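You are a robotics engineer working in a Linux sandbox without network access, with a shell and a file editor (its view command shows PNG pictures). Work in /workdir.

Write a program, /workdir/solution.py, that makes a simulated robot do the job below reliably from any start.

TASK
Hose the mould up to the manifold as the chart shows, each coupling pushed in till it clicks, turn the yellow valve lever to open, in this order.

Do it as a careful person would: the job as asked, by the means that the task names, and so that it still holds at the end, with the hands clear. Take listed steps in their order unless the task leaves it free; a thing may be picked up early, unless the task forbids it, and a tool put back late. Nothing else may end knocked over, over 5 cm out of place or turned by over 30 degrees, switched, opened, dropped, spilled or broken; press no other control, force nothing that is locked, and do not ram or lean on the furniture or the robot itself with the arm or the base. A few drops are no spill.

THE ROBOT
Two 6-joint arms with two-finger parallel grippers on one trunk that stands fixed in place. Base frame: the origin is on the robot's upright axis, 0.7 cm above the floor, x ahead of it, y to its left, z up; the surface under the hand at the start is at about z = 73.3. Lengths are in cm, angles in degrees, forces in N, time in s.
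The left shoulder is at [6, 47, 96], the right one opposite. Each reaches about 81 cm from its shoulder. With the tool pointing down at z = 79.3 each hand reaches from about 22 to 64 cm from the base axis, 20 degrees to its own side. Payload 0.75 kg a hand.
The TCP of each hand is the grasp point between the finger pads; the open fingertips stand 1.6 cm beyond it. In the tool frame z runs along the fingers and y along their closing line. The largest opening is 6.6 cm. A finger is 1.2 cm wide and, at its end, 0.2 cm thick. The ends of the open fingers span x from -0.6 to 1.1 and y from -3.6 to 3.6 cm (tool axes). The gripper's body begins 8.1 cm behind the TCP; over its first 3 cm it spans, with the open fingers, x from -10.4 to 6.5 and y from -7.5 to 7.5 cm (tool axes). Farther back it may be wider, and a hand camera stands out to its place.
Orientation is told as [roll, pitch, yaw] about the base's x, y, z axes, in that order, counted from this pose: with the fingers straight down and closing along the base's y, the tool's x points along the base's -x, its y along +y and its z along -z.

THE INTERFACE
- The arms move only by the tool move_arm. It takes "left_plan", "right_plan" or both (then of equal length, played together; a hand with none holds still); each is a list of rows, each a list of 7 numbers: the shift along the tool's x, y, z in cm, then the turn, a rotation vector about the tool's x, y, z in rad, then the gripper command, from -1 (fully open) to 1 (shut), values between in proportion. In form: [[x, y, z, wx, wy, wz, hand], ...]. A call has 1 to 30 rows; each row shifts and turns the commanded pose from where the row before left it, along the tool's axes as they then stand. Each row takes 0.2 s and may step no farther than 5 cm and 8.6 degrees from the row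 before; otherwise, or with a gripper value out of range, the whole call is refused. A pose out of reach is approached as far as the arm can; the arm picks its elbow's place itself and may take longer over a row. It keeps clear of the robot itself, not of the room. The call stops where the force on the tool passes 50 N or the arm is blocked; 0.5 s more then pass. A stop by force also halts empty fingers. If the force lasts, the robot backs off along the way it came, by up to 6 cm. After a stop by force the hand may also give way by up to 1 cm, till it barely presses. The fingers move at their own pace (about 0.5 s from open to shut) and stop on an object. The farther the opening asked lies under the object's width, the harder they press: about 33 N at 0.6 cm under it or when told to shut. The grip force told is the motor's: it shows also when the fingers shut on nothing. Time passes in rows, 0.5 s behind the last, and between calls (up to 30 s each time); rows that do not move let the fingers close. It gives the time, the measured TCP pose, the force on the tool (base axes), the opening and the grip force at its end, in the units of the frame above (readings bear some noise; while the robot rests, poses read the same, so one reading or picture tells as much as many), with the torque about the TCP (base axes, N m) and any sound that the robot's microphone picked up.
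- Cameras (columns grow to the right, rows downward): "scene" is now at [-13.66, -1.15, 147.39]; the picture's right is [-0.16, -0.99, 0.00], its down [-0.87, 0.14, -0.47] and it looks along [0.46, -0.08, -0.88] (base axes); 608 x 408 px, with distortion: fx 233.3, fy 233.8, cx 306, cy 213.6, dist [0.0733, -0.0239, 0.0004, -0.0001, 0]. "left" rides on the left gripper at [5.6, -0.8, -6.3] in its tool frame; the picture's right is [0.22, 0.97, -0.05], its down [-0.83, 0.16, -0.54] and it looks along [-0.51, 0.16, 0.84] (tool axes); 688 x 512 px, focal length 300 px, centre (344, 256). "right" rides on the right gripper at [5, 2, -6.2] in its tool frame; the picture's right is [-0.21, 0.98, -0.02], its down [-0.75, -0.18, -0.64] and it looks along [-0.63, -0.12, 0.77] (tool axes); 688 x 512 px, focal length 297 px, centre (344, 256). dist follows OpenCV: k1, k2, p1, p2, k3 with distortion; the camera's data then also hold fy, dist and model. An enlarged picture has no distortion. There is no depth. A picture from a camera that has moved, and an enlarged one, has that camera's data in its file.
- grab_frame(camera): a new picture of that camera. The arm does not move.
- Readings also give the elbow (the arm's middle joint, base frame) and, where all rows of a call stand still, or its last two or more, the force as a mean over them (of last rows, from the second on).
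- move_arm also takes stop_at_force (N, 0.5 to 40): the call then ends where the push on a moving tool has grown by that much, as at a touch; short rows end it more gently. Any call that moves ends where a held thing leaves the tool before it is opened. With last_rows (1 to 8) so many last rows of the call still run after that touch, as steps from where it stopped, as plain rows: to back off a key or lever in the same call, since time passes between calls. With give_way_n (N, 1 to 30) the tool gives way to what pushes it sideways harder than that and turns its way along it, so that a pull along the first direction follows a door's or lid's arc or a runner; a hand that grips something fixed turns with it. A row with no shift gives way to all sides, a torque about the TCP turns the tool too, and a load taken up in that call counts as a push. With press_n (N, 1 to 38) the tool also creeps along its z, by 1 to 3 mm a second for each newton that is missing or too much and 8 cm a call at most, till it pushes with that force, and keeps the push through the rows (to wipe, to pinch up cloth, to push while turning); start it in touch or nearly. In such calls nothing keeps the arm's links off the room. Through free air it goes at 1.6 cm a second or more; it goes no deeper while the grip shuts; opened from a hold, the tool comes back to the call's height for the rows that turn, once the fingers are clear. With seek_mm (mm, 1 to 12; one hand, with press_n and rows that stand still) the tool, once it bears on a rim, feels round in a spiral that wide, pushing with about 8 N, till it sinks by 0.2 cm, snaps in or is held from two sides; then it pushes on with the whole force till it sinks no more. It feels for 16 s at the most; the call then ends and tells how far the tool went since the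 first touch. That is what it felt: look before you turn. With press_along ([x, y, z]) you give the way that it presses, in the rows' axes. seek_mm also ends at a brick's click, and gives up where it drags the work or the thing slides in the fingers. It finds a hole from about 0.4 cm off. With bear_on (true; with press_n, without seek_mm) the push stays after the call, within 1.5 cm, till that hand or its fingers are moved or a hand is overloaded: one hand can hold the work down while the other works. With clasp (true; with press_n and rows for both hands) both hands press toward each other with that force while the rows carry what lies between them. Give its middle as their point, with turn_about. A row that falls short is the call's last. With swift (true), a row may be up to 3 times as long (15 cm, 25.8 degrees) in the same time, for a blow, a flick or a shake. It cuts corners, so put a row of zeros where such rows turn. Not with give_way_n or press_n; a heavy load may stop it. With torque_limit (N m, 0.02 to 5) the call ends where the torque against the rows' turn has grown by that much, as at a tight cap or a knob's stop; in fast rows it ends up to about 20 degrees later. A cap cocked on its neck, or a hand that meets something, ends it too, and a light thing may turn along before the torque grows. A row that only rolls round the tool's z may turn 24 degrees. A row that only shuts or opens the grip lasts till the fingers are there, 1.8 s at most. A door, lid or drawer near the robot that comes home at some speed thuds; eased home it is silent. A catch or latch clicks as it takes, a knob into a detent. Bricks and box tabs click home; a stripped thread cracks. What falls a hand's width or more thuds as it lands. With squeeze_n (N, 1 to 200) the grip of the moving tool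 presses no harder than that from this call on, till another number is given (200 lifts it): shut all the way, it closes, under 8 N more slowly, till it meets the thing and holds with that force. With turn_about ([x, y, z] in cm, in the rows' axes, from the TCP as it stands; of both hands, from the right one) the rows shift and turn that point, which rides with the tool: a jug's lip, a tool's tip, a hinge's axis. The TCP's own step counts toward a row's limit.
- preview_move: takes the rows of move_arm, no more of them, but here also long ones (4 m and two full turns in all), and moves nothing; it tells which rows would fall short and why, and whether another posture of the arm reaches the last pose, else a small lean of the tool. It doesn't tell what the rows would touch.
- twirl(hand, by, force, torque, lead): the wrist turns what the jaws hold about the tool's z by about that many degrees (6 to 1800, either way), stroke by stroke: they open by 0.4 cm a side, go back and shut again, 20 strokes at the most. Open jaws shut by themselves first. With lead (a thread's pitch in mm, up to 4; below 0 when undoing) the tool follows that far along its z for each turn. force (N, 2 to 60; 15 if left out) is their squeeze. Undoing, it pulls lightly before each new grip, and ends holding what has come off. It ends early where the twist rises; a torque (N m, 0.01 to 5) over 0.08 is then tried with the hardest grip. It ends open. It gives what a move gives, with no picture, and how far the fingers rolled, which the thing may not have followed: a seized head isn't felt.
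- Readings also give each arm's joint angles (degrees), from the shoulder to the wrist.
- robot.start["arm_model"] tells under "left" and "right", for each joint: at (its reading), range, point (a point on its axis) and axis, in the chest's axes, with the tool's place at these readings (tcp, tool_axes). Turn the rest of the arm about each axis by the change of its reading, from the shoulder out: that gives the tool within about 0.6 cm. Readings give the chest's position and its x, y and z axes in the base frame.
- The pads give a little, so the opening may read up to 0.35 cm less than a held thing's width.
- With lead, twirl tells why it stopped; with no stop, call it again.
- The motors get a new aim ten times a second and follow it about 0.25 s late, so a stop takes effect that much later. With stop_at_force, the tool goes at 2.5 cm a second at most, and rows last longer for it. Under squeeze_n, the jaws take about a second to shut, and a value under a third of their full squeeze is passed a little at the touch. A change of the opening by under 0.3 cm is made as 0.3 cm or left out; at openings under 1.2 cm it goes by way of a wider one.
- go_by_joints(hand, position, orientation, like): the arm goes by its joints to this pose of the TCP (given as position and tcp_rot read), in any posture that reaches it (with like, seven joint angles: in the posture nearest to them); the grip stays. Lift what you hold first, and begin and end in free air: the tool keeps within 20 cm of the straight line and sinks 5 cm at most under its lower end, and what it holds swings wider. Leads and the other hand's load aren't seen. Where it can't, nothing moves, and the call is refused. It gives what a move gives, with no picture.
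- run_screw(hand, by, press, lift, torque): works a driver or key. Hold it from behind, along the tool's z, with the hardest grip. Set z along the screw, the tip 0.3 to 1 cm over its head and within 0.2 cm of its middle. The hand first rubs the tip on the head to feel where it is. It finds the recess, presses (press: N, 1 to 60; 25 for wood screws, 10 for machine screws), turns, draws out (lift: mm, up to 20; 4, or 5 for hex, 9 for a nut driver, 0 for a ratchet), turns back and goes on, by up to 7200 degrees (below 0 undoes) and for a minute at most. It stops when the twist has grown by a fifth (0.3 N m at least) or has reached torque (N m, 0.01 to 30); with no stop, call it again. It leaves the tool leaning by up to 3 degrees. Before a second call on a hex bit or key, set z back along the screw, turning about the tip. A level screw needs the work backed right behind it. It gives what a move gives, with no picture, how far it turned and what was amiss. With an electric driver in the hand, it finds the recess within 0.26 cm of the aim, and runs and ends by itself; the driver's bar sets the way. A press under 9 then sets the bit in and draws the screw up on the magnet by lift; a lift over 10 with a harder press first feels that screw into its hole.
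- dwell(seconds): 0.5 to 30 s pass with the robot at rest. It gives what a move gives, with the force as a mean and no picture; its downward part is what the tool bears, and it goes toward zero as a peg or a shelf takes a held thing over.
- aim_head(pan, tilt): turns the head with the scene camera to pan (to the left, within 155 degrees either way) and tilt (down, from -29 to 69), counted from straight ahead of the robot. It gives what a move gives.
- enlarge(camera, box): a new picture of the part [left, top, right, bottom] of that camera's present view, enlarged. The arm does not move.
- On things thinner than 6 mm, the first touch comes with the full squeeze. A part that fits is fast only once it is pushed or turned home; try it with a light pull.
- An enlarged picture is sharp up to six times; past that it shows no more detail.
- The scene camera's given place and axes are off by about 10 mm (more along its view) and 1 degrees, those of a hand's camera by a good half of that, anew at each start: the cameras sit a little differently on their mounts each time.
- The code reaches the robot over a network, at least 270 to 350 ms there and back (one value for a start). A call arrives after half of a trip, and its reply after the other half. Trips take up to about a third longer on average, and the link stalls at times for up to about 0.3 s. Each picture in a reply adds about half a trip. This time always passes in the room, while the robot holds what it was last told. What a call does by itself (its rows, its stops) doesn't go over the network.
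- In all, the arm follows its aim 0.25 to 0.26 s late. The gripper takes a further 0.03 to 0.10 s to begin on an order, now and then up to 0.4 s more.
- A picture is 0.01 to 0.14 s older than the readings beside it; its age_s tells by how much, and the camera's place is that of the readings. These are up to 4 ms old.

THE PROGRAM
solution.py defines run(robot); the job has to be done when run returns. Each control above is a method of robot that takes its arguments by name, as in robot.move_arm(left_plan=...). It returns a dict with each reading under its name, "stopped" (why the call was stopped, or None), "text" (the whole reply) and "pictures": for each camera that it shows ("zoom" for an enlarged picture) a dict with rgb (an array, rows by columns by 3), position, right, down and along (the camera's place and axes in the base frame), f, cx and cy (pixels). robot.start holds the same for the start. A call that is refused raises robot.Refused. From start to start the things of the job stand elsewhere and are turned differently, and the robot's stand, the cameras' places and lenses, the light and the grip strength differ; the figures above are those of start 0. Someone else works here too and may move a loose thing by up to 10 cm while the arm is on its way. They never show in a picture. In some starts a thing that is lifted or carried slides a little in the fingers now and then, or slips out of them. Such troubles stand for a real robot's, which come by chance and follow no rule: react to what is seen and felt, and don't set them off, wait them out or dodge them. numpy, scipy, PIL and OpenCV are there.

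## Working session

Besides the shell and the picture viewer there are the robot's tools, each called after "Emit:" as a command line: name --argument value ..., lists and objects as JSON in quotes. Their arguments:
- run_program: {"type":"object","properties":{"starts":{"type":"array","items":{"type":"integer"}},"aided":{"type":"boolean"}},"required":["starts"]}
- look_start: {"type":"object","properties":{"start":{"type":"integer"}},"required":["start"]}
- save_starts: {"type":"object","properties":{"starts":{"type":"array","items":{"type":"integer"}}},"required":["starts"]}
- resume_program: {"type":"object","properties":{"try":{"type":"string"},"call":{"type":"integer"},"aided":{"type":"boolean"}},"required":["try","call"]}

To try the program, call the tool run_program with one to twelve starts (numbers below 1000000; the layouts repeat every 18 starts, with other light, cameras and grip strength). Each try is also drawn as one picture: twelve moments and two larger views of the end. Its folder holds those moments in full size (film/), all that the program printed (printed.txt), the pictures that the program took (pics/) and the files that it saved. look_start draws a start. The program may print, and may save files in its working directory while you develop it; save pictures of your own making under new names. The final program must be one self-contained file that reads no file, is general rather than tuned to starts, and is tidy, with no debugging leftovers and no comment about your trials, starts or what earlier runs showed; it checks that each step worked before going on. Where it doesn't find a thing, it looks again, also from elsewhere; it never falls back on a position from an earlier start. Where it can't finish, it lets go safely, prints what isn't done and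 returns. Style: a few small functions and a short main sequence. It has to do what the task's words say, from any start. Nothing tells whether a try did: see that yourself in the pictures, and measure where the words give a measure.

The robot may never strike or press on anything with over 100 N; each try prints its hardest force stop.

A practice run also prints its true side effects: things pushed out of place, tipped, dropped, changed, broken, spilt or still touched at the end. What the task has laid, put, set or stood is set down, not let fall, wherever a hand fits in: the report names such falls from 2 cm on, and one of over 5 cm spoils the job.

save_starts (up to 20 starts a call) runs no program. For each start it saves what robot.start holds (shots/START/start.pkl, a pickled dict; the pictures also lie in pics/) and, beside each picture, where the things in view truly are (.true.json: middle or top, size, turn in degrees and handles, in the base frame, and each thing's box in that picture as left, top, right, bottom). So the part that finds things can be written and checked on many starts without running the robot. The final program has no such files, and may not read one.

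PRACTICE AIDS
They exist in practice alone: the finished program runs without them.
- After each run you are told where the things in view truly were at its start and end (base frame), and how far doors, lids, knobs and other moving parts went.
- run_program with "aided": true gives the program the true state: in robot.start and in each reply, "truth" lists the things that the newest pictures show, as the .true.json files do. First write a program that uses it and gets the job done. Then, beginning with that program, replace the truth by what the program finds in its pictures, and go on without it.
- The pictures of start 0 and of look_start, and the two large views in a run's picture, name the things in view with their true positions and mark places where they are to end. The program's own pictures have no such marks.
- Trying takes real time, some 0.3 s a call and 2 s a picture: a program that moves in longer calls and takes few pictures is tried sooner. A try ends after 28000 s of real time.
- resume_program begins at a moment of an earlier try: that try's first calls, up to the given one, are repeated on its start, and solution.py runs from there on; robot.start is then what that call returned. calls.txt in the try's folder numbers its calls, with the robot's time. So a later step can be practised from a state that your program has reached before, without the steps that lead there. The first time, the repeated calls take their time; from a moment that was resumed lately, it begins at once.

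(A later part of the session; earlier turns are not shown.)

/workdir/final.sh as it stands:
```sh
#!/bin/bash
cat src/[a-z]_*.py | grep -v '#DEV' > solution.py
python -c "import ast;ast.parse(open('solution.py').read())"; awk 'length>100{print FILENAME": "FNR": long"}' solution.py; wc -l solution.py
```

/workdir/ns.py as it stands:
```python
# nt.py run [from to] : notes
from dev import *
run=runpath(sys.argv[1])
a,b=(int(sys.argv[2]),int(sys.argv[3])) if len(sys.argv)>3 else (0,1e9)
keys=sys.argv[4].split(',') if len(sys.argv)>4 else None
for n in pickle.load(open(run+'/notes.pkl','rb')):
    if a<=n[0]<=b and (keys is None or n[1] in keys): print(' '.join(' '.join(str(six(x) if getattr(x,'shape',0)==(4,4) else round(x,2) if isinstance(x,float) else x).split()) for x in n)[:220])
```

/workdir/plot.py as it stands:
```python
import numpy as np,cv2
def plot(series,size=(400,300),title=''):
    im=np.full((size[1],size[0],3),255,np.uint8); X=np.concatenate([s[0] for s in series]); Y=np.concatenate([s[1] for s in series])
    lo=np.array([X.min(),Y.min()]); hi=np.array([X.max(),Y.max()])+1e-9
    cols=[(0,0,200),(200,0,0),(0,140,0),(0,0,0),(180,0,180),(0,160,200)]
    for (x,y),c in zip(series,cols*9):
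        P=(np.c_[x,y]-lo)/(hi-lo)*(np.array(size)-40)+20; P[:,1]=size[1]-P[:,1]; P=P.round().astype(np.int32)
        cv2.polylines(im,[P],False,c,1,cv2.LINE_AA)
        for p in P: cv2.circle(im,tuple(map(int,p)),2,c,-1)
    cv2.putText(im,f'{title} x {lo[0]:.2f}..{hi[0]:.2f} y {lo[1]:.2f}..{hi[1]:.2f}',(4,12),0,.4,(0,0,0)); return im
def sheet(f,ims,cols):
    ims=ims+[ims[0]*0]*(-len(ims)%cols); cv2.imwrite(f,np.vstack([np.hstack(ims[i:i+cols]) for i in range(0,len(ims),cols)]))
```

View /workdir/tmp/m.png

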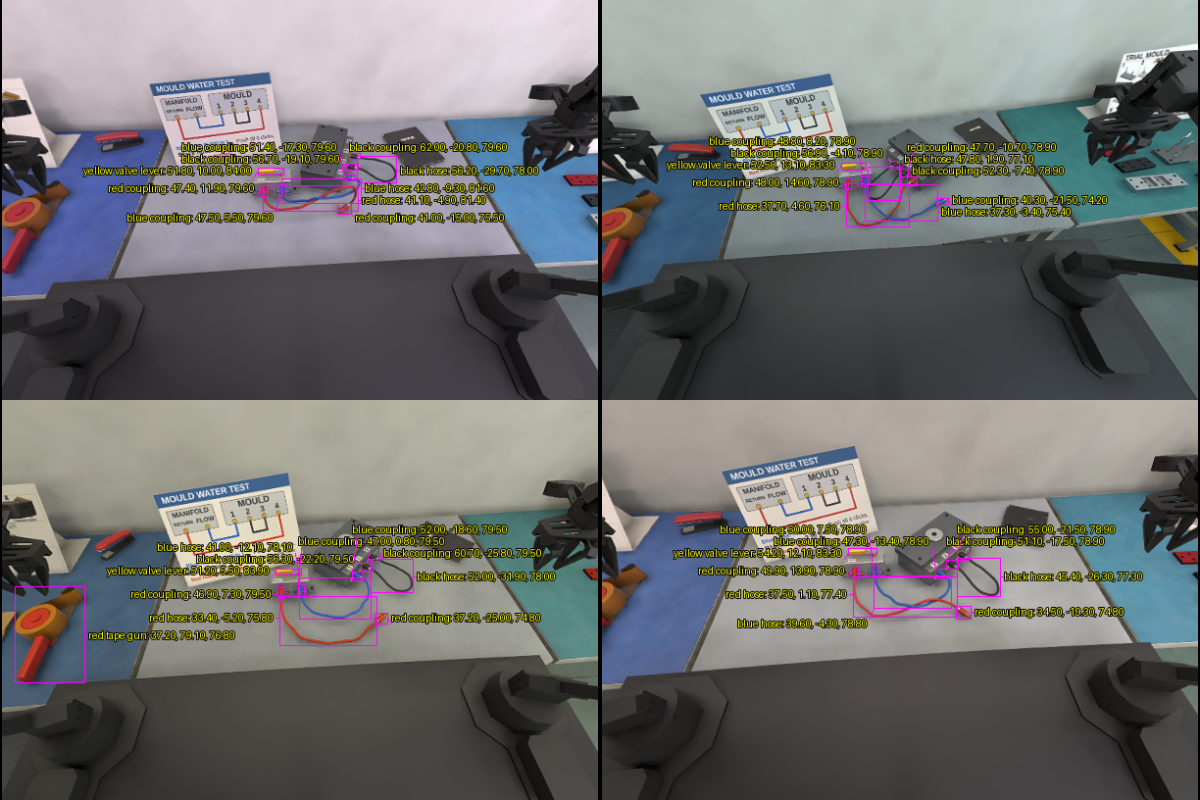

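```bash
cd /workdir && for f in m2 m3 m4 m5 m6 m7 m8 m9 m10; do echo "== $f $(date -r $f.py +%H:%M) $(wc -l <$f.py)"; grep -n "mould" $f.py | head -3 | cut -c1-170; done; grep -ln "mould" e*.py; for f in e*.py; do echo "$f $(date -r $f.py +%d.%H:%M) $(head -c 150 $f | tr '\n' ' ')"; done
```

```text
== m2 12:05 15
== m3 19:59 21
3:    bench=restored(robot); L,R=bench.arms; M=bench.blocks['mould']
5:        v=bench.look(M[:3,3],40); p,h=fit(v,M,SHAPES['mould'].outline,1.2,(2,2,.02,.1,.1,6)); print('seen',six(inv(M)@p),h.mean())
== m4 21:33 19
4:    bench=restored(robot); L,R=bench.arms; M=bench.blocks['mould']; Q=M[:3,:3]; a=R
6:        v=bench.look(M[:3,3],45); p=find_block(v,'mould',M@frame((1,0,0),yaw=-5),3,1); print('seen',p is not None and six(inv(M)@p))
== m5 23:51 17
3:    bench=restored(robot); L,R=bench.arms; M=bench.blocks['mould']; Q=M[:3,:3]; a=R; S=np.array([-1,1,-1])
== m6 00:07 29
4:    bench=restored(robot); L,R=bench.arms; M=bench.blocks['mould']; Q=M[:3,:3]
29:    p=find_block(bench.look(M[:3,3],45),'mould',M,3,1); print('seen',p is not None and six(inv(M)@p))
== m7 00:43 19
== m8 02:05 21
== m9 06:25 12
== m10 15:05 53
19:    L,R=bench.arms; M=bench.blocks['mould']; Q=M[:3,:3]
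28:        bench.look(M[:3,3],50); return [(t['centre'][:2],t['yaw']+90) for t in SPY.truth if 'mould' in t['name']]
53:    p=find_block_anywhere(bench,bench.look(M[:3,3],70),'mould'); print('seen',p is not None and six(inv(M)@p))
e3.py
e4.py
e5.py
e1.py  def run(robot):     b=Bot(robot)     print(robot.start.get('truth'))     b.go('left',[30,35,105],rpy(0,0,0))     print(b.last['text'], b.last.keys()) 
e10.py   KP=np.array([70,300,300,75,150,10]) def bend(a,q,point,force):     local=place(inv(a.pose_at(q)),point)     return np.array([(place(a.pose_at(q+d),lo
e2.py  def run(robot):     b=Bot(robot); rng=np.random.default_rng(0)     print(robot.preview_move(right_plan=[[-60,0,0,0,0,0,-1]])['text'])     print(robot.
e3.py  def box(pic,P,half):     M=np.array([pic['right'],pic['down'],pic['along']]); c=M@(np.array(P)-pic['position'])     u,v=c[:2]/c[2]*pic['f']+[pic['cx']
e4.py  def run(robot):     arms=[Arm(robot,s) for s in('left','right')]     for a in arms:         v=View(robot.start['pictures'][a.side]); v.pose=a.given_mo
e5.py  GP=np.array([-.4,0,-.8]) def hand_for(C,tilt,roll=0): return C@frame(roll=roll)@frame(pitch=-tilt)@frame(-GP) def tr(name,p):     c=[t for t in SPY.tr
e6.py   def show(r,P0):     T=frame(r['right_position'],*r['right_tcp_rot'])@frame((-.42,0,-.9),0,15.3)@frame((TIP,0,0))     print(round(r['time'],1),six(inv
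e7.py   def run(robot):     print(list(robot.start.keys()))     a=Arm.__new__(Arm); a.robot=robot; a.side='right'; a.shoulder=np.array(SH); a.links=np.array(
e8.py   def run(robot):     a=Arm.__new__(Arm); a.robot=robot; a.side='right'; a.shoulder=np.array(SH); a.links=np.array(LK); a.offsets=np.zeros(6); a.jaws=0
e9.py   def run(robot):     a=Arm.__new__(Arm); a.robot=robot; a.side='right'; a.shoulder=np.array(SH); a.links=np.array(LK); a.offsets=np.zeros(6); a.jaws=0date: e1.py.py: No such file or directory
date: e10.py.py: No such file or directory
date: e2.py.py: No such file or directory
date: e3.py.py: No such file or directory
date: e4.py.py: No such file or directory
date: e5.py.py: No such file or directory
date: e6.py.py: No such file or directory
date: e7.py.py: No such file or directory
date: e8.py.py: No such file or directory
date: e9.py.py: No such file or directory
```

```bash
cd /workdir && cat m10.py | cut -c1-200; for r in $(grep -l "^seen" runs/*/printed.txt); do echo "== $r"; tail -12 $r | cut -c1-190; done | tail -90
```

```text
def bear(self, pose, point, force):
    joints, now = self.angles(), self.pose()
    rates = np.array([untwist(inv(now) @ self.pose_at(joints + d)) for d in 1e-4 * np.eye(6)]) * 1e4
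    missing = [force + self["wrist_force"],
               np.cross(point - now[:3, 3], force) + np.multiply(self["torque"], 100)]
    ahead = self.joints(self.aim) + self.offsets - joints
    ahead += 0.7 * rates @ np.ravel(missing @ now[:3, :3]) / STIFFNESS
    ahead += self.joints(pose) - joints
    note('lag', np.degrees(ahead))
    self.move(self.pose_at(joints + ahead.clip(-MOST_LAG, MOST_LAG)), step=0.4, rest=2)


def run(robot):
    bench = restored(robot)
    if bench is None:
        bench = Bench(robot); survey(bench); snapshot(bench)
    L,R=bench.arms; M=bench.blocks['mould']; Q=M[:3,:3]
    print('span',span(bench,'red'))
    def out(a,tip): return frame(tip,yaw=heading(pointing(tip,tip-a.shoulder)))
    def inplane(a,tip): return out(a,tip)@frame(pitch=-80 if a is L else -24)@frame(yaw=90*(a is L))@frame(-FINGERTIP)
    PL,PR=inplane(L,place(M,(4.4,11.8,3.4))),inplane(R,place(M,(0,9.7,0)))
    tip=lambda a: place(a.pose(),FINGERTIP)
    def got(a): return -out(a,tip(a))[:3,:3].T@a['wrist_force']
    def show(a): return f"{place(inv(M),tip(a)).round(1)} {got(a).round().astype(int)} {round(norm(got(a)))} {(a.reply['stopped'] or '')[28:50]}"
    def true():
        bench.look(M[:3,3],50); return [(t['centre'][:2],t['yaw']+90) for t in SPY.truth if 'mould' in t['name']]
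    L.grip(6); L.swing(raised(PL@frame((0,0,6)),14))
    L.lead=np.zeros(6); L.move(PL@frame((0,0,6))); L.ease(PL@frame((0,0,3)),learn=1); L.ease(PL); L.grip(0); print(show(L),L['opening'])
    R.jaws=0; R.lead=np.zeros(6); back=lambda d: frame(-d*Q[:,0])@PR
    R.move(raised(back(5),14),back(5)); R.ease(back(2),learn=1); R.ease(back(0)); print(show(R))
    start=tip(L); want={L:unit(np.array([-36,4,28])),R:.93*unit(np.array([44,4,6]))}; F=15
    for i in range(24):
        before=tip(L)
        try:
            for a in (R,L): bear(a,inplane(a,tip(a)),tip(a),out(a,tip(a))[:3,:3]@want[a]*F)
        except Stopped:
            print('STOP',show(L),'|',show(R))
            for a in (L,R): a.aim=frame(a['position'],*a['tcp_rot'])
            break
        note('turn',F,show(L),'|',show(R),L['opening'])
        if i%4==3: print(F,show(L),'|',show(R),L['opening'])
        if norm(tip(L)-before)<.3 or i<2: F=min(F+max(2,(47-F)*.3),47)
        if L['opening']<1 or norm(tip(L)-start)>6 or norm(tip(L)-tip(R))<3: break
    print(i,F,true())
    for a in (R,L):
        with suppress(Stopped): a.move(a.pose(),step=.6)
    with suppress(Stopped): L.grip(6)
    for a in (R,L):
        with suppress(Stopped): p=a.pose()@frame((0,0,5)); a.move(p,raised(p,14),step=1.5)
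        a.go_home()
    p=find_block_anywhere(bench,bench.look(M[:3,3],70),'mould'); print('seen',p is not None and six(inv(M)@p))
seen [-0.28 -0.12 -0.    0.01  0.01  2.21] 0.12162162162162163
seen [ 0.04 -0.05 -0.    0.02 -0.03  0.11] 0.9493243243243243
== runs/024_start11/printed.txt
[-0.12 -0.13 -0.12 -0.    0.   -0.  ]
15 [0. 0. 0.] [-0.38  9.66 -1.14] -15.0 [14.98 -1.34 -4.2 ] 16 [39.0, 85.5, 39.8]
15 [8. 1. 8.] [-0.37  9.66 -1.12] -14.9 [10.23  0.74  2.3 ] 11 [39.0, 85.3, 40.0]
15 [16.  0. 13.] [-0.35  9.66 -1.11] -15.0 [12.43  0.61  3.8 ] 13 [39.0, 85.3, 40.0]
15 [24. -0. 18.] [-0.35  9.66 -1.1 ] -15.0 [24.32  0.5   9.7 ] 26 [39.0, 85.3, 40.0]
15 [32. -0. 19.] [-0.35  9.66 -1.09] -15.0 [38.45 -0.59 13.2 ] 41 [39.0, 85.4, 40.0]
17 [34.  0. 19.] [-0.19  9.64 -1.15] -16.6 [22.11  0.91  5.9 ] 23 [38.5, 86.7, 37.6]
17 [42. -0. 23.] [-0.19  9.64 -1.14] -16.6 [29.49  0.49  8.6 ] 31 [38.5, 86.7, 37.5]
17 [49. -1. 25.] [-0.19  9.63 -1.14] -16.6 [46.24  0.91  9.2 ] 47 [38.5, 86.7, 37.5]
stopped in row 3 (right hand): the arm was blocked (hand on something outside); the commanded pose is now the measured one
seen [ 0.1  -0.16 -0.14 -0.09 -0.12  0.1 ]
== runs/025_start11/printed.txt
22 21 [ 2.63 11.77  3.41] -22.0 [18.  0. -2.] 18 [-1.14 -1.03 -1.72]
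22 27 [ 2.65 11.75  3.42] -22.1 [29.  0. -3.] 29 [-1.03 -2.07 -1.81]
22 33 [ 2.65 11.75  3.42] -22.1 [34.  0. -2.] 34 [-1.21 -2.56 -2.24]
23 38 [ 2.69 11.69  3.32] -22.5 [25.  1. -2.] 25 [-1.82 -2.13 -3.51]
24 44 [ 2.69 11.65  3.06] -23.1 [32.  0. -2.] 32 [-2.4  -2.34 -4.25]
25 49 [ 2.69 11.66  2.77] -23.8 [29.  0. -1.] 29 [-2.99 -2.52 -4.73]
26 55 [ 2.71 11.56  2.51] -24.5 [23.  1. -0.] 23 [-3.61 -2.69 -5.35]
27 61 [ 2.72 11.59  2.52] -25.2 [13.  0. -4.] 14 [-3.92 -2.84 -6.3 ]
28 67 [ 2.7  11.62  2.27] -25.8 [10.  0. -0.] 10 [-4.46 -3.09 -6.99]
29 73 [ 2.75 11.83  1.87] -27.2 [16.  1. 11.] 20 [-5.06 -3.9  -6.26]
stopped in row 3 (right hand): the arm was blocked (hand on something outside); the commanded pose is now the measured one
seen [ 0.11 -0.17 -0.15 -0.1  -0.11  0.09]
== runs/027_start11/printed.txt
91.1 [-0.37  9.68 -0.22] -12.2 [-0.  1. -2.] [-0.03  0.03  0.05] [39.3, 82.0, 45.7] stopped in row 5 (right hand): the force on the tool passed its limit at 50 N (the readings are from after
seen [ 0.13 -0.21 -0.19 -0.13 -0.09  0.08]
== runs/033_start11/printed.txt
seen [ 0.13 -0.21 -0.19 -0.13 -0.09  0.08]
10 [-0.2  11.63  0.07] [15.41  0.45 -5.2 ]
18.0 [-0.19 11.65  0.08] [25.8   2.54 -1.9 ]
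26.0 [-0.16 11.66  0.1 ] [24.06  5.52 -2.3 ]
34.0 [-0.15 11.67  0.11] [45.45  6.97  1.4 ]
131.7 [-0.15 11.67  0.11] [47.07  6.96  1.3 ]
162.5 [-0.14 11.68  0.12] [46.71  7.3   1.2 ]
193.3 [-0.14 11.67  0.12] [45.92  7.62  2.  ]
224.2 [-0.14 11.68  0.12] [44.93  7.58  1.2 ]
255.0 [-0.14 11.68  0.12] [46.02  6.85  1.5 ]
seen [ 0.14 -0.2  -0.19 -0.13 -0.09  0.03]
== runs/038_start11/printed.txt
[ 6.  11.7  2.8] [ 6 -9  9] 14  [ 6 10 21] | [-0.  11.7  0.7] [22  1 -1] 22  [19  5  7]
[ 6.  11.7  2.8] [ 6 -8 18] 20  [ 8 17 31] | [-0.  11.7  0.7] [34  9  5] 35  [27 10 14]
[ 6.  11.7  2.8] [ 7 -7 23] 25  [10 25 39] | [ 0.  11.7  0.7] [46 10  9] 48  [29 11 18]
[ 6.  11.8  2.7] [11  3 32] 34  [12 34 46] | [ 0.  11.7  0.7] [39 12  8] 41  [25 11 20]
[ 6.1 11.8  2.8] [11 -5 31] 33  [13 39 49] | [ 0.1 11.8  0.8] [38 10 11] 41  [25 11 23]
[ 6.1 11.8  2.7] [11  1 35] 36  [14 47 53] | [ 0.1 11.8  0.8] [45 12 13] 48  [25 12 24]
[ 6.1 11.8  2.7] [13  6 36] 39  [14 53 55] | [ 0.1 11.8  0.8] [36 11 10] 39  [21 11 24]
[ 6.3 11.8  2.7] [11  3 36] 38  [14 56 55] | [ 0.3 12.1  1. ] [31 10 14] 36  [22 11 25]
[ 6.3 11.8  2.8] [14 16 40] 45  [15 60 56] | [ 0.8 12.8  1.5] [-4  0  0] 4 ): the force on the to [13  6 13]
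[ 6.3 11.8  2.9] [-1 -1 -2] 3  [13 59 56] | [ 3.3 15.9  4.8] [0 1 6] 6  [24  9 16]
[ 6.3 11.8  2.9] [ 0 -6  0] 6  [17 62 66] | [ 4.  20.1  7.2] [6 0 4] 7  [35 12 18]
seen [ 0.25 -0.02 -0.18 -0.13 -0.11 -0.77]
== runs/074_start137/printed.txt
span 44.834807928121094
[]
[ 4.2 12.   3. ] [14  0 -8] 16  2.24
[-0.3  9.9 -0.4] [14  0 -3] 15 
2 36.024 [([59.5, -13.4], 43.0)]
seen [ 0.18 -0.22 -0.31 -0.26  0.04 -0.27]
== runs/075_start137/printed.txt
span 44.834807928121094
[]
[ 4.4 11.9  2.9] [ 6  0 -2] 6  2.4
[-0.3  9.7 -0.4] [15  0 -4] 16 
36.024 [ 4.6 11.9  2.9] [-21   3  24] 31  | [-0.1 11.  -0.5] [34  2  4] 34  2.38
STOP [ 4.6 12.   2.9] [-30   3  29] 42  | [-0.  11.9 -0.3] [-1  0 -1] 1 ): the force on the to
7 45.62176 [([59.5, -13.4], 43.0)]
seen [ 0.23 -0.16 -0.3  -0.28  0.01 -0.55]
== runs/076_start132/printed.txt
span 48.261400053125136
[ 3.8 12.1  2.9] [ 9  1 -4] 10  2.41
[-0.5  9.7 -0.1] [23  1 -8] 24 
36.024 [ 3.9 12.1  2.9] [-25   3  22] 33  | [-0.5  9.6 -0.1] [37  3  2] 37  2.38
45.62176 [ 3.9 12.1  2.9] [-21   4  24] 32  | [-0.4  9.7 -0.1] [41  5  5] 41  2.38
STOP [ 3.9 12.1  2.9] [-39   6  31] 50  | [-0.5  9.5 -0. ] [-5  1  0] 5 ): the force on the to
10 47 [([62.2, -11.6], 71.0)]
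seen False
== runs/076_start141/printed.txt
span 47.97043840713488
[ 4.2 12.   2.3] [ 1 -1  0] 2  2.4
[-0.3  9.6 -0.1] [21  2 -7] 22 
36.024 [ 4.3 12.1  2.3] [-18   2  20] 27  | [-0.3  8.9 -0. ] [37  3  8] 38  2.38
45.62176 [ 4.4 12.1  2.3] [-25   3  26] 36  | [-0.2  8.8  0. ] [42  4  7] 43  2.38
47 [ 4.4 12.1  2.3] [-32   5  31] 45  | [-0.2  8.8  0. ] [41  4  5] 41  2.38
STOP [ 4.4 12.1  2.3] [-32   5  31] 45  | [-0.2  8.6  0.1] [ 1  0 -2] 2 ): the force on the to
12 47 [([60.9, -9.7], 57.0)]
seen [ 0.28 -0.58 -0.7  -0.64  0.41 -0.4 ]
```

```bash
cd /workdir && python ns.py 91.552 232 320 run,nudge,down,opening,STOP | cut -c1-110; python ns.py 91.552 232 252 sight,PLAN | cut -c1-150;  echo; python ns.py 91.552 321 369 run,nudge,sight,STOP,route | cut -c1-130
```

```text
244 down [ 36.89 -1.66 75.84 -0.13 1.71 -74.98] [-0.3 0.22 1.75 0.02 0.02 0. ] [-1.8, 0.4, 3.8]
246 down [ 36.89 -1.66 75.84 -0.13 1.71 -74.98] [ 0.08 0.38 0.93 0.02 0.01 -0.01] [-0.1, -0.9, 4.2]
248 down [ 36.89 -1.66 75.84 -0.13 1.71 -74.98] [ 0.18 0.4 0.71 0.01 0.01 -0. ] [1.0, 2.6, 5.5]
250 down [ 36.89 -1.66 75.84 -0.13 1.71 -74.98] [ 0.22 0.41 0.48 0.01 0. -0. ] [-1.4, -4.7, 7.3]
251 opening 1.78
255 run -1 [-4.81 1.34 -0.82 17.14 0.61 4.06] [-12.8, -1.7, 1.6]
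258 run -0.6 [-0.28 -0.06 -0.32 17.52 0.07 -0.37] [-14.8, -1.7, 0.3]
261 run -0.6 [-0.37 -0.24 -0.11 17.99 0.12 -0.37] [-14.2, -2.0, 0.9]
264 run -0.6 [-0.37 -0.27 -0.05 17.88 -0.01 -0.19] [-14.9, -1.5, 0.4]
267 run -0.6 [-0.32 -0.2 0.02 18.07 0.14 -0.23] [-13.7, -2.5, 0.4]
270 run -0.6 [-0.36 -0.23 -0.01 18.1 0.05 -0.33] [-14.2, -2.8, 0.6]
273 run -0.6 [-0.28 -0.17 0.03 18.03 -0.23 -0.33] [-11.3, -1.3, 1.2]
276 run 0.44 [ 0.04 0.2 -0.13 17.92 0.07 0.5 ] [-14.8, -3.2, 0.1]
277 nudge 0.13 0.2 -0.18
279 run -0.6 [-0.3 -0.24 0.01 17.92 -0.02 -0.4 ] [-13.0, -3.9, 1.5]
282 run -0.6 [-0.3 -0.07 -0.12 17.88 -0.11 -0.36] [-14.4, -4.5, 0.9]
285 run 0.44 [-0.04 0.31 -0.17 17.97 0.19 0.43] [-14.2, -3.5, 0.7]
285 nudge -0.04 0.23 -0.12
287 run -0.6 [-0.36 -0.12 -0.05 18.17 0.19 -0.54] [-13.8, -4.1, 1.3]
290 run 0.44 [-0.02 0.31 -0.17 18. -0.17 0.5 ] [-15.6, -3.1, 1.1]
290 nudge -0.02 0.22 -0.14
292 run -0.6 [-0.36 -0.13 -0.06 18.12 0.13 -0.28] [-12.5, -4.4, 0.3]
295 run 0.44 [-0.03 0.27 -0.21 17.88 -0.02 0.44] [-14.0, -2.8, 0.7]
295 nudge -0.03 0.18 -0.17
297 run -0.6 [-0.35 -0.11 -0.03 17.87 -0.11 -0.26] [-13.0, -5.0, 1.7]
300 run 0.44 [-0.04 0.28 -0.15 17.98 -0.17 0.81] [-14.4, -3.7, 1.5]
301 nudge 0.1 0.3 -0.09
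303 run -0.6 [-0.35 -0.1 0.01 17.99 -0.15 -0.19] [-13.2, -5.4, 0.4]
306 run 0.44 [-0.01 0.29 -0.03 18.08 -0.06 0.78] [-12.7, -3.8, 0.4]
307 nudge 0.1 0.2 -0.01
309 run -0.6 [-0.34 -0.14 0.04 18.28 0.04 -0.18] [-12.6, -3.8, 0.5]
312 run 0.44 [-0.01 0.3 -0.1 17.99 0.2 0.57] [-14.2, -3.7, 0.2]
313 nudge 0.1 0.2 -0.2
236 PLAN blue 1 right 0.72 [-0.4 0. -0.85 0. 10. 0. ] (False, np.False_, np.False_, np.float64(9.768969588952599))

337 route [38.24 -3.86 84.36] [43.31 -7.1 84.36] [ 48.38 -10.34 84.36] 0.0
339 sight [ -0.65 -0.01 -1.67 0.06 -10.05 1.13] [ 50.14 -20.43 80.53 -0.07 0.43 -24.81] 116
341 run -1 [-5.27 1.3 -1.15 11.11 1.25 4.84] [-19.6, -4.9, -1.0]
342 sight [ -0.68 -0.01 -1.65 -0.16 -10.18 0.9 ] [ 50.2 -20.49 80.52 -0.07 0.41 -24.82] 16
344 run -0.6 [-2.11 1.02 -0.28 11.87 0.49 2.13] [-24.4, -1.5, -2.4]
345 sight [ -0.68 -0.01 -1.64 -0.18 -10.16 1.01] [ 50.14 -20.5 80.56 -0.08 0.34 -24.8 ] 94
347 run -0.6 [-2.08 1.1 -0.15 12.27 0.49 1.65] [-24.8, -1.4, -1.9]
348 sight [-0.68 -0.01 -1.64 -0.16 -9.93 0.93] [ 50.13 -20.5 80.56 -0.12 0.3 -24.81] 92
350 run -0.6 [-1.72 0.82 -0.11 12.23 0.37 1.25] [-24.6, -0.8, -3.0]
351 sight [-0.68 -0.01 -1.64 -0.17 -9.61 0.99] [ 50.12 -20.5 80.55 -0.11 0.31 -24.79] 96
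353 run -0.6 [-1.3 0.64 0.01 12.04 0.06 0.99] [-24.6, -0.5, -2.5]
354 sight [-0.68 -0.01 -1.64 -0.17 -9.4 1.01] [ 50.16 -20.49 80.53 -0.03 0.36 -24.82] 100
356 run -0.6 [-1.36 0.5 0.01 11.97 0.21 0.98] [-24.6, -0.1, -2.5]
357 sight [-0.68 -0.01 -1.63 -0.15 -9.2 0.96] [ 50.15 -20.5 80.52 0.01 0.34 -24.8 ] 99
359 run -0.6 [-1.25 0.52 0.02 12.14 0.14 0.92] [-26.4, 0.5, -2.2]
360 sight [-0.68 -0.01 -1.63 -0.15 -8.98 0.97] [ 50.16 -20.51 80.49 0.04 0.35 -24.82] 98
362 STOP ['stopped in row 8 (right hand): the arm was blocked; the commanded pose is now the measured one']
363 route [ 50.42 -11.04 84.36] [45.07 -7.64 84.36] [39.72 -4.24 84.36] 0.0
```

```bash
cd /workdir && python ns.py 91.552 384 522 run,nudge,push,STOP,heard | cut -c1-110; cat pv.py | head -20
```

```text
402 run -1 [-2.8 0.36 -0.85 10.97 0.42 1.92] [-11.2, -6.3, 1.1]
405 run -0.6 [-1.57 0.58 -0.03 11.95 0.29 0.91] [-13.1, -5.1, 1.3]
408 run -0.6 [-1.58 0.55 0. 12.12 0.16 1.12] [-13.9, -3.6, -0.3]
411 run -0.6 [-1.45 0.58 -0.04 12.24 0.04 1.05] [-14.7, -3.3, 1.1]
414 run -0.6 [-1.47 0.55 -0.07 12.12 0.07 1.05] [-13.8, -3.3, 1.9]
417 run -0.6 [-1.46 0.53 -0.02 12.14 0.2 1.1 ] [-15.0, -1.9, -0.2]
420 run -0.6 [-1.42 0.52 0.02 12.04 0.15 0.85] [-14.8, -0.4, 0.7]
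423 run -0.6 [-1.4 0.53 -0.02 11.83 0.24 0.84] [-14.8, -0.5, 0.7]
426 run -0.6 [-1.37 0.53 0.05 11.95 -0.07 1. ] [-17.0, -1.3, 0.5]
429 run -0.6 [-1.35 0.49 0.02 11.92 0.23 1.01] [-17.0, -0.6, 1.0]
432 run -0.6 [-1.31 0.53 -0. 12.08 0.07 0.93] [-17.4, 0.8, -0.3]
435 run -0.6 [-1.33 0.54 0.01 12.11 0.27 0.77] [-17.3, 1.5, 0.9]
438 run -0.6 [-1.29 0.5 -0.01 12.12 0.21 1.14] [-17.3, 2.1, 0.4]
441 run -0.6 [-1.25 0.52 0.06 11.93 0.18 0.84] [-17.8, 1.2, -0.4]
469 run -1 [-2.08 -0.09 -0.85 11.1 0.35 0.99] [-9.9, -7.6, 2.6]
472 run -0.6 [-0.65 0.02 0. 11.77 0.12 -0.27] [-11.0, -8.1, 1.2]
475 run 0.44 [ 0.06 0.26 -0.09 11.87 0.1 0.43] [-12.7, -7.6, 1.1]
475 nudge 0.06 0.26 -0.09
477 run -0.6 [-0.61 0.03 0. 11.95 -0.1 0.16] [-11.8, -7.7, 1.6]
480 run 0.44 [ 0.26 0.12 -0.03 12.05 0.19 0.05] [-10.9, -7.3, 1.3]
481 nudge 0.47 0.0 -0.03
482 push 8 [ 0.69 0.01 -0.04 11.96 0.39 0.12] [-19.0, -4.7, 1.2]
483 push 12 [ 0.79 0. -0.05 11.97 0.49 0.02] [-15.3, 3.3, 3.0]
484 push 16 [ 0.86 0.01 -0.06 11.97 0.49 0.32] [-22.1, 1.3, 3.4]
485 push 20 [ 0.89 0.03 -0.06 11.87 0.49 0.3 ] [-28.4, -4.1, 1.6]
486 push 24 [ 0.95 0.03 -0.07 11.67 0.31 0.34] [-29.5, -4.7, 2.0]
487 push 28 [ 0.99 0.05 -0.07 11.66 0.1 0.64] [-26.9, -2.0, 1.4]
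488 push 32 [ 1.15 0.17 -0.27 12.39 -0.64 1.04] [-10.8, 10.9, 5.5]
489 push 36 [ 1.18 0.09 -0.21 9.97 -0.81 1.51] [-31.4, -6.9, -2.5]
490 push 40 [ 1.34 0.26 -0.34 11.37 -1.59 2.49] [-11.0, 9.5, 3.2]
491 push 44 [ 1.37 0.2 -0.17 9.45 -1.59 2.28] [-35.6, -8.8, -2.5]
492 push 48 [ 1.44 0.33 -0.33 11.34 -2.19 2.89] [-15.4, 6.8, 4.5]
493 push 52 [ 1.43 0.25 -0.22 9.15 -1.87 2.5 ] [-38.0, -10.1, -4.0]
494 push 56 [ 1.47 0.35 -0.32 10.75 -2.46 3.03] [-16.9, 5.9, 3.0]
495 push 60 [ 1.43 0.3 -0.22 8.84 -2.46 2.73] [-38.6, -11.3, -3.8]
496 push 64 [ 1.47 0.37 -0.29 10.53 -3.04 3.28] [-18.1, 7.0, 2.1]
497 push 68 [ 1.45 0.31 -0.2 8.72 -3.05 3.1 ] [-42.5, -13.0, -6.6]
498 push 72 [ 1.5 0.39 -0.31 10.22 -3.53 3.61] [-19.3, 4.9, 2.6]
501 STOP [None, "row 1 (row 1: the arm can't take that pose from this posture; short by 0.0 cm and 3.0 degrees
516 push 8 [ 0.95 0.07 -0.16 0.28 -0.13 1.49] [-9.4, 2.1, 2.9]
517 push 12 [ 1.01 0.09 -0.17 0.37 -0.24 1.51] [-17.7, -1.1, 2.9]
518 heard snap
518 push 16 [ 1.38 0.05 -0.13 0.35 -0.65 2.01] [-16.2, 3.6, 0.3]
# pv.py run cols scale n n n ... : pictures by call number (hand views turned upright)
from dev import *
from plot import sheet
run=runpath(sys.argv[1]); V=views(run); s=float(sys.argv[3]); ims=[]
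for n in map(int,sys.argv[4:]):
    n=max(k for k in V if k<=n); im=cv2.imread(V[n][1])
    if V[n][0]!='scene': im=im[::-1,::-1]
    im=cv2.resize((255*(im/255)**.8).astype(np.uint8),(int(688*s),int(688*s*im.shape[0]/im.shape[1])),interpolation=cv2.INTER_AREA if s<1 else cv2.INTER_CUBIC)
    cv2.putText(im,f'{n} {V[n][0]}',(3,14),0,.5,(0,255,255),1); ims.append(im)
h=max(i.shape[0] for i in ims); sheet('tmp/m.png',[np.pad(i,((0,h-i.shape[0]),(0,0),(0,0))) for i in ims],int(sys.argv[2]))
```

```bash
cd /workdir && rm -f tmp/m.png; python pv.py 91.552 3 0.62 235 283 345 387 406 454; python ns.py 91.552 252 257 sight | cut -c1-150;  python ns.py 91.552 400 404 sight | cut -c1-150; python ns.py 91.552 467 474 sight | cut -c1-150
```

```text
253 sight [-0.56 -0.02 -1.55 -0.15 10.31 -0.85] [ 50.1 -20.4 80.51 -0.01 0.22 -24.82] 31
256 sight [-0.56 -0.02 -1.55 -0.15 10.27 -0.84] [ 50.13 -20.43 80.49 0.01 0.21 -24.81] 42
400 sight [-0.19 -0.02 -0.66 0.19 14.89 0.7 ] [ 50.12 -20.38 80.51 0.09 0.29 -24.82] 62
403 sight [-0.2 -0.01 -0.65 0.16 14.92 0.63] [ 50.11 -20.42 80.53 0.07 0.3 -24.82] 61
467 sight [-0.29 -0.02 -0.81 0.13 15.31 0.46] [ 50.14 -20.42 80.53 0.02 0.2 -24.82] 65
470 sight [-0.3 -0.01 -0.8 0.11 15.55 0.43] [ 50.15 -20.42 80.52 0.01 0.24 -24.85] 67
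473 sight [-0.3 -0.01 -0.8 0.12 15.12 0.45] [ 50.13 -20.43 80.53 -0.06 0.21 -24.82] 71
```

View /workdir/tmp/m.png

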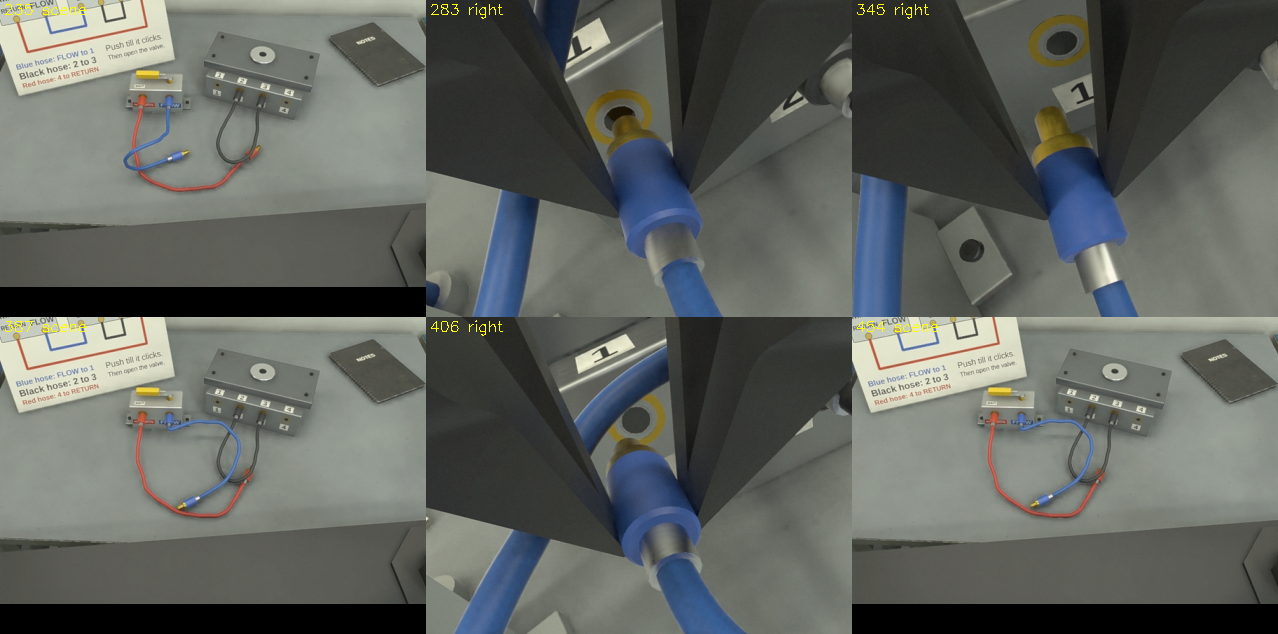

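```bash
cd /workdir && ./final.sh && cp solution.py tmp/final_v8.py && grep -nE "note\(|snapshot|truth|pickle|open\(" solution.py; python -m pyflakes solution.py 2>&1 | head -3
```

```text
1546 solution.py
python3.13: No module named pyflakes
```

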